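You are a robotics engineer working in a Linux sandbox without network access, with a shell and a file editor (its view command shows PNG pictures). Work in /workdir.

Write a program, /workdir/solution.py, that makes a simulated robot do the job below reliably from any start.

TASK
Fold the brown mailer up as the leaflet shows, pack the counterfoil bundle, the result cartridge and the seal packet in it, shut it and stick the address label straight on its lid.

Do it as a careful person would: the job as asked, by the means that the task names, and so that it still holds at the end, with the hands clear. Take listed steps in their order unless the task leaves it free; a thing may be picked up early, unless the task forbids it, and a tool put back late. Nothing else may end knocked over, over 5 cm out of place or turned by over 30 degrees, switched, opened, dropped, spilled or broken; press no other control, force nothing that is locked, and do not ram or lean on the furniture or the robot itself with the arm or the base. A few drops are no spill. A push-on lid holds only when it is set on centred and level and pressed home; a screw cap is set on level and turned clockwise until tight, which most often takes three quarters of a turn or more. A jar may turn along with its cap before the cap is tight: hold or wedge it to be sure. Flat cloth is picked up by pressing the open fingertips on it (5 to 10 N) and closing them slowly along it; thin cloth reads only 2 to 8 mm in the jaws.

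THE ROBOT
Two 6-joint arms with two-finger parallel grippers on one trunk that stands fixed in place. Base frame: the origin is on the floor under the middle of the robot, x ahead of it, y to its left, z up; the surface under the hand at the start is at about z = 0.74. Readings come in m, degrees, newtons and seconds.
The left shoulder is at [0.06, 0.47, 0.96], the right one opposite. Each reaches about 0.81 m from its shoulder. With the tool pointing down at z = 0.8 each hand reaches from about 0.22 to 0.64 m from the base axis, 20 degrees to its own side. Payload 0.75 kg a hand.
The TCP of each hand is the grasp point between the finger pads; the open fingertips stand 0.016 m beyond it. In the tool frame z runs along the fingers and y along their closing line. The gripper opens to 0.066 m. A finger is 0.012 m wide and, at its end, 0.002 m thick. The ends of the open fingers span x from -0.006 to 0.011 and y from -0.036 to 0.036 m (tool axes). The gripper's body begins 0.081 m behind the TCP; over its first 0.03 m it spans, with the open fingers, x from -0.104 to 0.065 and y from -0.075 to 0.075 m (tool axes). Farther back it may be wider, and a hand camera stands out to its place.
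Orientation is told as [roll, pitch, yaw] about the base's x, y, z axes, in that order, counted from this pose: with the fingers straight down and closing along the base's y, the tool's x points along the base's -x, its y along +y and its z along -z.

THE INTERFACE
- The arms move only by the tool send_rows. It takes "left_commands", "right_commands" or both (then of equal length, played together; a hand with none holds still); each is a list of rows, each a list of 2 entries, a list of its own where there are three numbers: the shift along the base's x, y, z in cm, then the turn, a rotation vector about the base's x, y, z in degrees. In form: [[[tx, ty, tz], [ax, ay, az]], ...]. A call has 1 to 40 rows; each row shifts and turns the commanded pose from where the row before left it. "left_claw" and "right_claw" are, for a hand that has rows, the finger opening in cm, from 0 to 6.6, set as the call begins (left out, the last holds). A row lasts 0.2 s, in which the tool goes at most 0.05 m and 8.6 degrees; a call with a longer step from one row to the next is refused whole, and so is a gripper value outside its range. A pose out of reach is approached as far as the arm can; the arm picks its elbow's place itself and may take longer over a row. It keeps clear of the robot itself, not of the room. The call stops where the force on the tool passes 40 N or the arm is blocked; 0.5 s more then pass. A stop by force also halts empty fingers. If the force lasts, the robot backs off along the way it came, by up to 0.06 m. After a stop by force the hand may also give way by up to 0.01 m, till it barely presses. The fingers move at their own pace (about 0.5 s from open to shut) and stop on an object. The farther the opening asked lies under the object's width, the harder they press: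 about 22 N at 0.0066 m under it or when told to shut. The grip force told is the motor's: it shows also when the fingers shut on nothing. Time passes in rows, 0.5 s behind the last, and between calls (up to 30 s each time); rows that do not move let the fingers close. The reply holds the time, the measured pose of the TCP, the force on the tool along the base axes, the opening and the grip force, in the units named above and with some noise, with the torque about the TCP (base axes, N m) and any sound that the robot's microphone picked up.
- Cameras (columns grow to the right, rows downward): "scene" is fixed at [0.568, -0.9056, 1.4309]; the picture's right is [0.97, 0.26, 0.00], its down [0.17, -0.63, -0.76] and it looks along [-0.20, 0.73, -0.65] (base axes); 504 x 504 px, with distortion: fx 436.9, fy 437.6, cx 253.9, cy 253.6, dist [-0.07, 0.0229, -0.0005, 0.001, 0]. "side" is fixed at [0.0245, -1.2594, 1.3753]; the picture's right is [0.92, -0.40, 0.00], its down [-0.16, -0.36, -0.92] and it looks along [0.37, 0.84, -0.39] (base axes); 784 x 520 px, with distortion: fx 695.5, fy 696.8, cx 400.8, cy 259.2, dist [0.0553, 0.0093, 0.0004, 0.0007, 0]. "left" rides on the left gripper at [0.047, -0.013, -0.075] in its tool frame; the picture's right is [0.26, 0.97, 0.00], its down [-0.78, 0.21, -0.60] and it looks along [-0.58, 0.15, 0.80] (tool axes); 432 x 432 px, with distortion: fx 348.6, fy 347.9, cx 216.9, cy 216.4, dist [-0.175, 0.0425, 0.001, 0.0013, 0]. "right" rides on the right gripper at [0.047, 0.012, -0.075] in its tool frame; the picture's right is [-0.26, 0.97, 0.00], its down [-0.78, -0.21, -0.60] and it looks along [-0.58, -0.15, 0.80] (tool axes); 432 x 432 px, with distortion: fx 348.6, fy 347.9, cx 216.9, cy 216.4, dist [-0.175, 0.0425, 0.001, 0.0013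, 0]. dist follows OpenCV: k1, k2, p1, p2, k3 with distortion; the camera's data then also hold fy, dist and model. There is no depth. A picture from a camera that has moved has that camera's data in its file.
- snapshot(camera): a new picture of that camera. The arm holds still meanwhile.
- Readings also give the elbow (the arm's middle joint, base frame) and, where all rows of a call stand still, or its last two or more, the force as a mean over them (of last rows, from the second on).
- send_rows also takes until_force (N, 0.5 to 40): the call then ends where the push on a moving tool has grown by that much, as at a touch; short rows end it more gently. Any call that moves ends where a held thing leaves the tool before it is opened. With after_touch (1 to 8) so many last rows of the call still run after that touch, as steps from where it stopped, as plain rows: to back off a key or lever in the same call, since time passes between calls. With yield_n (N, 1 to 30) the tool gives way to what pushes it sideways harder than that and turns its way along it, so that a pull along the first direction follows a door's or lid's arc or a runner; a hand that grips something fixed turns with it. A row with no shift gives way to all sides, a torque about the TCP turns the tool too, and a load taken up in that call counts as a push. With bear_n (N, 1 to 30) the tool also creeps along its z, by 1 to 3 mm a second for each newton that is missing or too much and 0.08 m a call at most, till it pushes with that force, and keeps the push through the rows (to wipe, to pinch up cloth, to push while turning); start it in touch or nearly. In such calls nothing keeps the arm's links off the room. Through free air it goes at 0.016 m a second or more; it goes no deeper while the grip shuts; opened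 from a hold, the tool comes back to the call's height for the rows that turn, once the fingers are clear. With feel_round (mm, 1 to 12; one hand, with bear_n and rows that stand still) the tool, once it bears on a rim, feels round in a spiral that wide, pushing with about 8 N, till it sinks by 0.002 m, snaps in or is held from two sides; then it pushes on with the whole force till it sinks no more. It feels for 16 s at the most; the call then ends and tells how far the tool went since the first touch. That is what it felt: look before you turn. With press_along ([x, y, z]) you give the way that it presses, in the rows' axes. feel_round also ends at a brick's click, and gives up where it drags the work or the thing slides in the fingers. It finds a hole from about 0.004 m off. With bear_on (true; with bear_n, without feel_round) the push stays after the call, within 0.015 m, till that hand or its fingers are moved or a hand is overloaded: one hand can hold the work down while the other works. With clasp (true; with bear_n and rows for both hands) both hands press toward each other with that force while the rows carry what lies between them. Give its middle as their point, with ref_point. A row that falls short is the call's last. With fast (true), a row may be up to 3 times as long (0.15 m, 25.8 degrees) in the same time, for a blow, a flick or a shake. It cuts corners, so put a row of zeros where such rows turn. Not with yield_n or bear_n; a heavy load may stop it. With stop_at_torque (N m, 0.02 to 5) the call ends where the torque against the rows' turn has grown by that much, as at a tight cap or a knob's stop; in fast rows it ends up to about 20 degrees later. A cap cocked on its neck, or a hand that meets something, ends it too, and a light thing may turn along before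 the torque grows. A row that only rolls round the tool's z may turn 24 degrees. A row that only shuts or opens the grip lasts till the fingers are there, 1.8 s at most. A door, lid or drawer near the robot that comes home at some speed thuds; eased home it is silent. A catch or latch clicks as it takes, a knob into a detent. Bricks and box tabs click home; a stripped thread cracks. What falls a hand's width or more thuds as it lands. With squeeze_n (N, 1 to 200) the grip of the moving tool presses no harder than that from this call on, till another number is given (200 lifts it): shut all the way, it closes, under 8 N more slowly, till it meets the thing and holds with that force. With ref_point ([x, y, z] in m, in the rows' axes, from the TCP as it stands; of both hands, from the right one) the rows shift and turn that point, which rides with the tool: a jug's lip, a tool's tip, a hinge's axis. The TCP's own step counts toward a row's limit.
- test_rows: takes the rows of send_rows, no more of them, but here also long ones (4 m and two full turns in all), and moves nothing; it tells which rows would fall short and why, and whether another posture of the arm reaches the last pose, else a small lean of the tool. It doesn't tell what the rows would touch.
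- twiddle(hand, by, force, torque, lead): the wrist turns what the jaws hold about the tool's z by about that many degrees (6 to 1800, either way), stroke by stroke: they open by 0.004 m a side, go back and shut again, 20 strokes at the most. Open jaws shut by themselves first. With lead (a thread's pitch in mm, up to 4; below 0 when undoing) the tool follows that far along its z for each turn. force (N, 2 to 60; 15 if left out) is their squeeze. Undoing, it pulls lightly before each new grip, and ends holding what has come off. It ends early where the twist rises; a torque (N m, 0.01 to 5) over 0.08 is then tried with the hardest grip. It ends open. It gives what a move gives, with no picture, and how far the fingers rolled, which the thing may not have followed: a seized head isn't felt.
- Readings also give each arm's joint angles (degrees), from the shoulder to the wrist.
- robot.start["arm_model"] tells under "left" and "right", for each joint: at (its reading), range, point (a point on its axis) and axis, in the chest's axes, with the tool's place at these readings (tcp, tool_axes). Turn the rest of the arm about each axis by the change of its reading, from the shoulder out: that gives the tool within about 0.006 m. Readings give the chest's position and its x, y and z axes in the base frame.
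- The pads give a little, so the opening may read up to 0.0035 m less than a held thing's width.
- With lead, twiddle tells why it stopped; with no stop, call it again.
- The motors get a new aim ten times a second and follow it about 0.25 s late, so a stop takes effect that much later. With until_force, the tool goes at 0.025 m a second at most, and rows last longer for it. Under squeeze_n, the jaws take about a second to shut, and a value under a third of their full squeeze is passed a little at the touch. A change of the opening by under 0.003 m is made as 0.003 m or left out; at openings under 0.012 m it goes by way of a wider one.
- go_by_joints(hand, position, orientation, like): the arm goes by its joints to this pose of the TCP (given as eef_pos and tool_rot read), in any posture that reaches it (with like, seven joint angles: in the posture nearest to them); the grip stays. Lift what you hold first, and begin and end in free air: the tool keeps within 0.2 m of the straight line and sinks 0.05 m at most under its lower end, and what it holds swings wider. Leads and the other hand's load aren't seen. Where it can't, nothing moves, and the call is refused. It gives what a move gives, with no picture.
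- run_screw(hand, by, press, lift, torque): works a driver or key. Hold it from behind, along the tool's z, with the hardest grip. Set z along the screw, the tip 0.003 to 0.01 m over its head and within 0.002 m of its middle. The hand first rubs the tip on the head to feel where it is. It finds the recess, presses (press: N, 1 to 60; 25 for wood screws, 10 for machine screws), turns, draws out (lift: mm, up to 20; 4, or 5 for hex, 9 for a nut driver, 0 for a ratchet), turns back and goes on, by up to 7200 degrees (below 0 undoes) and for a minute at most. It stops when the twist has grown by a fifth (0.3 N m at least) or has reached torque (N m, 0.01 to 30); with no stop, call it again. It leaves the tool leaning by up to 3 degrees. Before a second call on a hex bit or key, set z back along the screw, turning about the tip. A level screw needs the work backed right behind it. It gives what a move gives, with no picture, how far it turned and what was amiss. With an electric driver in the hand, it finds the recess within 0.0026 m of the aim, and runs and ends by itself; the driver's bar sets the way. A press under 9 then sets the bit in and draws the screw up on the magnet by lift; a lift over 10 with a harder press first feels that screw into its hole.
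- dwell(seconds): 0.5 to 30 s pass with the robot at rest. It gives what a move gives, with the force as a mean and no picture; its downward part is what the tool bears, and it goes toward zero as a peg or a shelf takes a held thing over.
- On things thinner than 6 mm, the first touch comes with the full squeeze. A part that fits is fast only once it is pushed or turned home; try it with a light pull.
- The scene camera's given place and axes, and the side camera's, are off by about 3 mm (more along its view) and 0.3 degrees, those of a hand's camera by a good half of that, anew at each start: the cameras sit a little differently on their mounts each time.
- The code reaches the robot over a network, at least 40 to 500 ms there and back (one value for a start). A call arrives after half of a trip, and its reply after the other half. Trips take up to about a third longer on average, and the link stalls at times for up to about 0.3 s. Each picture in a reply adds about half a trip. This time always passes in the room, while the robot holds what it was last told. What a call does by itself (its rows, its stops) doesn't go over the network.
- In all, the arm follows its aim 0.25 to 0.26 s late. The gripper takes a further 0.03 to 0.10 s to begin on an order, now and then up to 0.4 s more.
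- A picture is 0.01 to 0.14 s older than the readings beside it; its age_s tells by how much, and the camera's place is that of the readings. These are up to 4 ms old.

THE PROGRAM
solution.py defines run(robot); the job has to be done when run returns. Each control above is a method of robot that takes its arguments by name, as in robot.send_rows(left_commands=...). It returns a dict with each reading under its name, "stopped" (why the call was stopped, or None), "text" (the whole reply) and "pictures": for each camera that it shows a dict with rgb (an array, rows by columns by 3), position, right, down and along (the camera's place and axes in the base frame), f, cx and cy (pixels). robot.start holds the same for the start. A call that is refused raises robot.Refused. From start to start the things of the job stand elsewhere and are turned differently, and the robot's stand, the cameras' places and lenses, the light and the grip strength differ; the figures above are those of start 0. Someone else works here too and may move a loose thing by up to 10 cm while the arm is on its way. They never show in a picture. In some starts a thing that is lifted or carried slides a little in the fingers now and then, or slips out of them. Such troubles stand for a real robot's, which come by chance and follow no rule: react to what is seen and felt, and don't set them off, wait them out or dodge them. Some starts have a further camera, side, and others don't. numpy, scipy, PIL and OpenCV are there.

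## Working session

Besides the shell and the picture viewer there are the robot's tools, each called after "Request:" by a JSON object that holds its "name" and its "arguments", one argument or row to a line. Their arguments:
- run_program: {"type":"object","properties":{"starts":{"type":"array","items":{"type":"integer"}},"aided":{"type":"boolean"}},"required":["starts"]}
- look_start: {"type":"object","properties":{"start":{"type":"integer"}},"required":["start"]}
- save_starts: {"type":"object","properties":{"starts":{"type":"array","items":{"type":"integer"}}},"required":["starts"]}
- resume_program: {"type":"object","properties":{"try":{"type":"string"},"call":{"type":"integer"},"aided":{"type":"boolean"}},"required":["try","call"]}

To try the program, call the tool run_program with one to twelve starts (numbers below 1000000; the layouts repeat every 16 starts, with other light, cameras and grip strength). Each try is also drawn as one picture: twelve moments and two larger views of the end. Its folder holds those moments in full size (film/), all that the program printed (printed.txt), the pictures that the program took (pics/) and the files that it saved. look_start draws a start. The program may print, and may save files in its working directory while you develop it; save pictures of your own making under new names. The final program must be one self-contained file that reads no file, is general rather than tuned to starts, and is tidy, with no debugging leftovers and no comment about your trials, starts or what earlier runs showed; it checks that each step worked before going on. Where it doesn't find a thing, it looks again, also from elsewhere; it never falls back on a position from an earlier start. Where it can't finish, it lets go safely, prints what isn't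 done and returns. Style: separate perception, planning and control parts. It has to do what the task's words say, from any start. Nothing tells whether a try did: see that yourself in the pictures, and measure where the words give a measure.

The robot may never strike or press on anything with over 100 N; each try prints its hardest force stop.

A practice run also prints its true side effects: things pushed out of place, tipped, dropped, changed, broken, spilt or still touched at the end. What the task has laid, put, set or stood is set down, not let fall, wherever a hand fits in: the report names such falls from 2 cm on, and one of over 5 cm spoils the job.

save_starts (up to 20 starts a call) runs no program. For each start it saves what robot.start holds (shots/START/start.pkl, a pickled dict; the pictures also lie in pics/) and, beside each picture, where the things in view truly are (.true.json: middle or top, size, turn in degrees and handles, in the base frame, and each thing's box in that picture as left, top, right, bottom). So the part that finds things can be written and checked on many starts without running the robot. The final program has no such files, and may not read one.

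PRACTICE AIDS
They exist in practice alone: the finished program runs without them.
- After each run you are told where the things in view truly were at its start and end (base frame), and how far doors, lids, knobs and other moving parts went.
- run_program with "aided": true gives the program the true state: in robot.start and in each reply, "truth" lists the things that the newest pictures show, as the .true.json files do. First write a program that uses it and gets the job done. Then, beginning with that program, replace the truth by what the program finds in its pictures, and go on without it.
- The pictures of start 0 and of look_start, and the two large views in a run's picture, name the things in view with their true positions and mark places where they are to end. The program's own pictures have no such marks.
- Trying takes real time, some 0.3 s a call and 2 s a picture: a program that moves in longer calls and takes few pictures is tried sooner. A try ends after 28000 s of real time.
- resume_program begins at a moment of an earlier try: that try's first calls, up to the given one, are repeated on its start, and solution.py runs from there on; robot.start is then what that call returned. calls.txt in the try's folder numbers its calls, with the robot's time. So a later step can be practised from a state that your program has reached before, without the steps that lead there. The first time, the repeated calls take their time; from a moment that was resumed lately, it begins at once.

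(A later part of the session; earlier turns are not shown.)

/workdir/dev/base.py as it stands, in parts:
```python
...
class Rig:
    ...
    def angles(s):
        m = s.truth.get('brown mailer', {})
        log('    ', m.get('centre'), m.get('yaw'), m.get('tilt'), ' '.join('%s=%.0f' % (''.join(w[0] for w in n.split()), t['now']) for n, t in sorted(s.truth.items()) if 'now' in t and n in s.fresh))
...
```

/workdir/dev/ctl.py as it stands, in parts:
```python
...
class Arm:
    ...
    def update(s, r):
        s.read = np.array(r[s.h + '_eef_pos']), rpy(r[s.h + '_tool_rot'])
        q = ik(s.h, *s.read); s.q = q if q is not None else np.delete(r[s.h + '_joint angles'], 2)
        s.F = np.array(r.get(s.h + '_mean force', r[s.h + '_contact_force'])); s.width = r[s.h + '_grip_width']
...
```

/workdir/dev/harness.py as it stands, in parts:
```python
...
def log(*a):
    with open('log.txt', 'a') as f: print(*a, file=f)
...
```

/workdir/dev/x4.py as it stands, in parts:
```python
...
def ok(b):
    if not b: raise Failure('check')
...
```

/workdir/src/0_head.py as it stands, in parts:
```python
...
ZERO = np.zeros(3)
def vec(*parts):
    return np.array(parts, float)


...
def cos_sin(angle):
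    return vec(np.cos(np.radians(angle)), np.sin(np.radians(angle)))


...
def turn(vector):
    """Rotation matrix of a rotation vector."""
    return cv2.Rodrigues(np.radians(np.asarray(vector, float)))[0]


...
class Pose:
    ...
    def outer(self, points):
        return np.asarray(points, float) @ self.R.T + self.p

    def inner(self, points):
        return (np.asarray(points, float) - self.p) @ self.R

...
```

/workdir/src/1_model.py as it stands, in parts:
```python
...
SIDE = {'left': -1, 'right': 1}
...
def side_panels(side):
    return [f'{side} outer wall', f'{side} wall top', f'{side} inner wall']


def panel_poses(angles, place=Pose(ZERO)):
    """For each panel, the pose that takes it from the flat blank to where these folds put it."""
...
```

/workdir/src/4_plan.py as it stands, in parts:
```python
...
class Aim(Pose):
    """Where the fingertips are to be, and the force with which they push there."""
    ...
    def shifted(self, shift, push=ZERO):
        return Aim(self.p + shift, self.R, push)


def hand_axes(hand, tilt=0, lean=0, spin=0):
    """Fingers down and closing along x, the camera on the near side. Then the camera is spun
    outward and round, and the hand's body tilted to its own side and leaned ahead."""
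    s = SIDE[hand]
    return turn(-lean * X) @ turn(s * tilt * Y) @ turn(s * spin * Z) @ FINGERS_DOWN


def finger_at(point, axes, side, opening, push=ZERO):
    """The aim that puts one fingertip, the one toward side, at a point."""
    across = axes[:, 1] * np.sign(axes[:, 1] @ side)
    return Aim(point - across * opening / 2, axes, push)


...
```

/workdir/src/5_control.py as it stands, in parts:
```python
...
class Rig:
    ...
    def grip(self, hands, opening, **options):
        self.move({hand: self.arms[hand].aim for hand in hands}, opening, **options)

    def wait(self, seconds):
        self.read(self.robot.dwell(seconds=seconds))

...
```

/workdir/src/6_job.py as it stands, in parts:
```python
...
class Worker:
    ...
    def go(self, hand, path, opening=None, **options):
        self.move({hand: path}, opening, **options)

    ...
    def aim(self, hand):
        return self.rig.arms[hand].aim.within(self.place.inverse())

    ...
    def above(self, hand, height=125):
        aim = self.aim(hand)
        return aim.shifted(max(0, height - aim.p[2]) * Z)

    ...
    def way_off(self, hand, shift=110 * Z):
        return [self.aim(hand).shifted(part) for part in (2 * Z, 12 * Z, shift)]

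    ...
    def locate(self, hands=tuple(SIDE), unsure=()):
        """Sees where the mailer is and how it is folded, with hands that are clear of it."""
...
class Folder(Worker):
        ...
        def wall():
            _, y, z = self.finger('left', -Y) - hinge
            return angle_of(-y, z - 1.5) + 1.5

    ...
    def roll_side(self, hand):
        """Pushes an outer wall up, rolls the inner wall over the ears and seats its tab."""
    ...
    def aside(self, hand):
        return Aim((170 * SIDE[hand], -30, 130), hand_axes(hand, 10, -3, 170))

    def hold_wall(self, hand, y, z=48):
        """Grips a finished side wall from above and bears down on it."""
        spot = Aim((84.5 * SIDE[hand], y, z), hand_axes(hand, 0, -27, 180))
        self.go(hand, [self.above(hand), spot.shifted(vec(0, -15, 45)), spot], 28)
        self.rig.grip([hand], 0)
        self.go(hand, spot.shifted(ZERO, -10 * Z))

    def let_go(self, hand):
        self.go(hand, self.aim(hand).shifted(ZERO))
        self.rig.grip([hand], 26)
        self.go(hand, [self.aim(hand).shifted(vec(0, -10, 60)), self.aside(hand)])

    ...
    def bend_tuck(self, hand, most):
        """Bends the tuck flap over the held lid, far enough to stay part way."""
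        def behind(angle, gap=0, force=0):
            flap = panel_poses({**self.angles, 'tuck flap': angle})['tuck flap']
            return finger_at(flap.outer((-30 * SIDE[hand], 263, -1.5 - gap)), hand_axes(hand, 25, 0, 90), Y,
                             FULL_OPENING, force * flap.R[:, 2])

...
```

View /workdir/tmp/a.png

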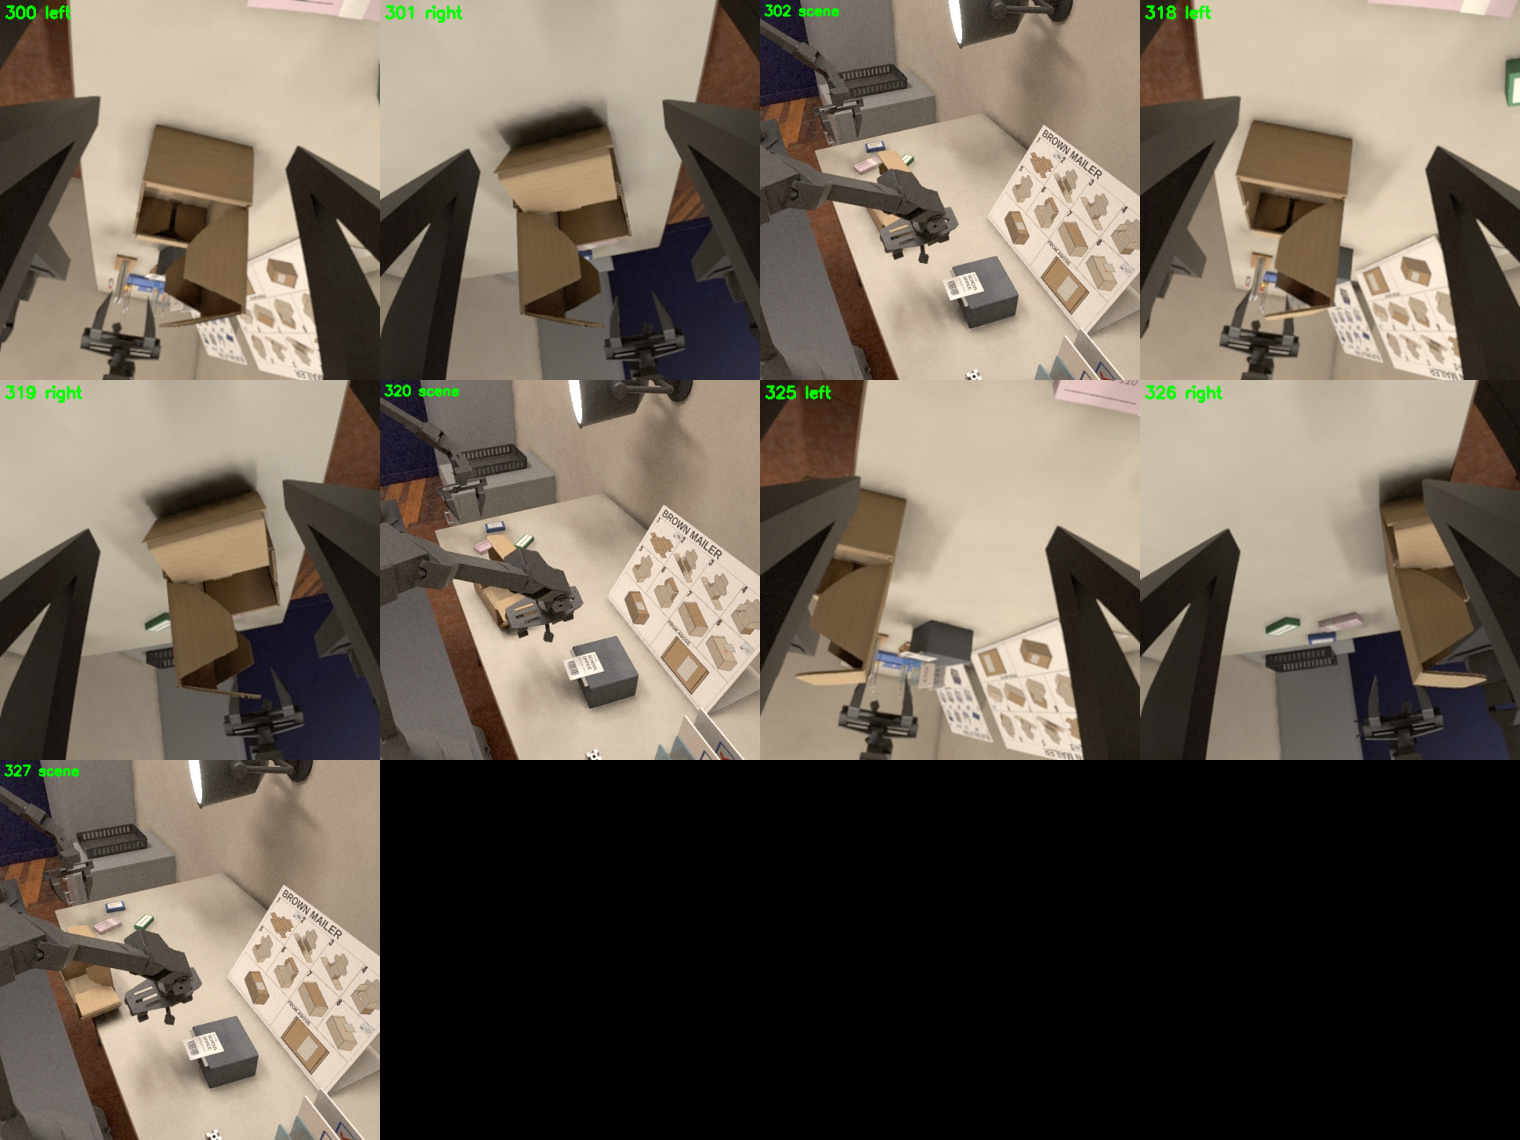

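```bash
cd /workdir
./ed dev/harness.py <<'E'
        log(o, '|', ' '.join('%s=%s' % kv for kv in ch.items())); s.seen.update(ch)
=====
        s.seen.update(ch)
        if tag.startswith('seat'):
            a, b = (s.truth[n]['now'] for n in side_panels(hands[0])[1:]); ch.update(top=a, d=round(7 * cos_sin(a)[1] + 66 * cos_sin(a + b)[1], 1), w=round(j.rig.arms[hands[0]].opening, 1))
        log(o, '|', ' '.join('%s=%s' % kv for kv in ch.items()))
E
./ed 6 <<'E'
        self.go(hand, astride(76, 22), 29, step=5)
.....
        return True
=====

    def seat_tab(self, hand):
        """Squeezes a rolled side slowly till its tab is over the slot, and presses that home."""
        def astride(x, z, force=0):
            return Aim((SIDE[hand] * x, -10, z), hand_axes(hand, 0, -3, 180), -force * Z)

        self.go(hand, astride(76, 22), 29, step=5)
        for x, z, squeeze in ((80, 21, 7), (82, 20, 9), (84, 19, 11), (85, 18, 13), (85, 17, 15), (85, 16, 18),
                              (85, 15, 9), (85, 14, 6), (85, 13, 4), (85, 12, 3), (85, 11, 2), (85, 10, 1)):
            self.go(hand, astride(x, z, squeeze), 0, rest=3, squeeze_n=squeeze)
        self.go(hand, astride(85, 10), 20, squeeze_n=200)
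        self.go(hand, [astride(85, 60), astride(85, 84).shifted(-8 * Y)])
        self.rig.clicked = False
        self.go(hand, astride(83.5, 84).shifted(-8 * Y), 0)
        for z, force in ((74, 0), (69, 3), (68, 8), (68, 13)):
            self.go(hand, astride(83.5, z).shifted(-8 * Y, -force * Z), step=3, rest=2)
        self.go(hand, self.way_off(hand, vec(0, -10, 40)))
        self.angles.update(zip(side_panels(hand), (89.5, 87, 92.5)))
        self.locked.update(side_panels(hand), [f'{hand} front ear', f'{hand} back ear'])
        return self.rig.clicked
#####
        def astride(x, z, force=0):
            return Aim((s * x, y, z), hand_axes(hand, 0, -3, 180), -force * Z)

=====
#####
        self.go(hand, [behind(a, 0, a / 12) for a in np.linspace(self.angles['tuck flap'], most, 9)], step=7, rest=2)
=====
        self.go(hand, [behind(a, 0, 4) for a in np.linspace(self.angles['tuck flap'], most, 9)], step=7)
#####
        self.bend_tuck('right', 122)
=====
        self.bend_tuck('right', 106)
#####
        self.rig.wait(6)
=====
        self.rig.wait(1)
#####
    def tuck_in(self):
.....
        self.locate(unsure=['lid', 'tuck flap'])
=====
    def bear_on_wall(self, hand):
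        """Holds the box down by the top of a side wall, clear of the lid."""
        s = SIDE[hand]
        spot = Aim((81.5 * s, -2, 72), hand_axes(hand, 62, 0, 90))
        self.go(hand, [spot.shifted(vec(60 * s, 0, 25)), spot.shifted(vec(3 * s, 0, 8))], 56)
        self.go(hand, spot.shifted(ZERO, vec(-1.5 * s, 0, -10)), step=3)

    def tuck_in(self):
        """Brings the lid down by the fold of its tuck flap, which is bent to pass the front wall."""
        def over_fold(lid, bend, lean):
            poses = panel_poses({'back wall': 90, 'lid': lid, 'tuck flap': bend})
            axes = hand_axes('right', 22, lean, 90)
            near, across = poses['tuck flap'].outer((5, 252, -1.5)), turn(-lean * X) @ Y
            opening = -(poses['lid'].inner(near)[2] + 1.5) / (across @ poses['lid'].R[:, 2])
            return finger_at(near, axes, -Y, opening, -4 * Z), opening

        self.bear_on_wall('left')
        self.locate(['right'], ['lid'])
        lid = self.angles['back wall'] + self.angles['lid'] - 90
        start = over_fold(lid, 110, 3)[0].shifted(6 * Y)
        self.go('right', [self.above('right', 235), start.shifted(vec(100, 0, 80)), start.shifted(70 * Z)], 52)
        self.go('right', start, step=8)
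        for pose in ((lid + 3, 112, 1), (22, 112, -8), (38, 115, -16), (50, 118, -22), (58, 117, -25), (68, 106, -28)):
            self.go('right', *over_fold(*pose), step=4)
        self.rig.grip(['right'], 58)
        self.go('right', self.aim('right').shifted(vec(0, -25, 60)), step=10)
        self.angles.update({'lid': 68, 'tuck flap': 100})
        self.locate(['right'], ['lid', 'tuck flap'])
#####
        lid = self.angles['back wall'] + self.angles['lid'] - 90
        self.go('right', [on_lid
=====
        lid = self.angles['back wall'] + self.angles['lid'] - 90
        self.go('left', self.way_off('left', vec(-80, 0, 40)))
        self.go('right', [on_lid
E
./ed dev/x4.py <<'E'
def rollr(job,tape): ok(job.roll_side('right'))
.....
job.let_go('right'); job.locate()
=====
def rollr(job,tape): job.roll_side('right')
def seatr(job,tape): ok(job.seat_tab('right'))
def rolll(job,tape): job.go('right',job.aside('right')); job.locate(['right']); job.go('right',job.aside('right')); job.hold_wall('right',20); job.let_go('left'); job.locate(['left']); job.roll_side('left')
def seatl(job,tape): ok(job.seat_tab('left')); job.go('left',job.aside('left')); job.let_go('right'); job.locate()
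#####
rollr,rolll,flaps
=====
rollr,seatr,rolll,seatl,flaps
E
./build x4 && python3 dev/mock.py | tail -12; ./res 056 rollr
```

```text
== begin at call 0 == front at call 24 == ears at call 78 == back at call 174 == rollr at call 207 == seatr at call 218 == rolll at call 239 == seatl at call 262 == flaps at call 290 == shut at call 323 == press at call 340 == end at call 347 near platform 52 left 22
hands near 91 7 plate dummy
hands near 92 7 plate dummy
hands near 130 8 dummy plate
hands near 160 6 plate dummy
hands near 170 10 f- dummy
mock ok 348 calls 629 s
== rollr at call 194
```

```bash
cd /workdir && ls && wc -l src/*.py dev/*.py
```

```text
__pycache__
build
dev
ed
lg
mk.sh
pics
res
runs
shots
solution.py
src
start0
tmp
   133 src/0_head.py
   102 src/1_model.py
   248 src/2_see.py
    98 src/3_track.py
    53 src/4_plan.py
   178 src/5_control.py
   456 src/6_job.py
   115 dev/base.py
    24 dev/box.py
    18 dev/cl.py
    42 dev/coll.py
   132 dev/ctl.py
    22 dev/e1.py
    22 dev/e10.py
     9 dev/e11.py
    23 dev/e12.py
    14 dev/e13.py
    17 dev/e14.py
    12 dev/e15.py
    20 dev/e16.py
    37 dev/e17.py
    58 dev/e18.py
    17 dev/e19.py
    22 dev/e2.py
    20 dev/e3.py
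    19 dev/e4.py
    34 dev/e5.py
    24 dev/e6.py
    30 dev/e7.py
    25 dev/e8.py
    29 dev/e9.py
    60 dev/flatfit.py
    80 dev/harness.py
    55 dev/kin.py
    39 dev/lib.py
    57 dev/mock.py
     7 dev/show.py
    60 dev/steps.py
    11 dev/view.py
     5 dev/x1.py
     5 dev/x2.py
    12 dev/x3.py
    21 dev/x4.py
     5 dev/x5.py
     6 dev/x6.py
  2476 total
# NOTES (working notes, not part of the solution)
Leaflet: 1 flat; 2 front+back walls up; 3 ears in; 4 outer side walls up; 5 inner walls rolled in (tabs click); 6 lid wings + tuck flap folded; 7 lid shut (wings+flap INSIDE); 8 label on lid, long side (75) across the lid depth, ~22 mm right of middle.
Mailer frame (truth yaw = direction of +x "right"; +y towards lid): base +-.088 x +-.0515; ears hinge x=+-.085; outer wall .088-.153; top .153-.160; inner .160-.2236;
back wall y .0515-.1165; lid .1165-.2163 (+-.077); tuck .2163-.274. card ~3mm. table z=.74
Items: bundle(pink) 85x45x16, cartridge(blue) 68x44x17, packet(green) 75x36x16; label 55x75 at z=.815 on feeder (120x118x75), overhanging to the robot side.
shots/0..15 = save_starts of all 16 layouts (all layouts now count as "shown"). start 13 has mailer yaw +43, others -120..-39. start 3, 15 are near (0.335,0,-90).
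API: snapshot reply has only pictures/truth (no readings); send_rows reply has no pictures. run_program reply prints tail of stdout -> log to file instead.
```

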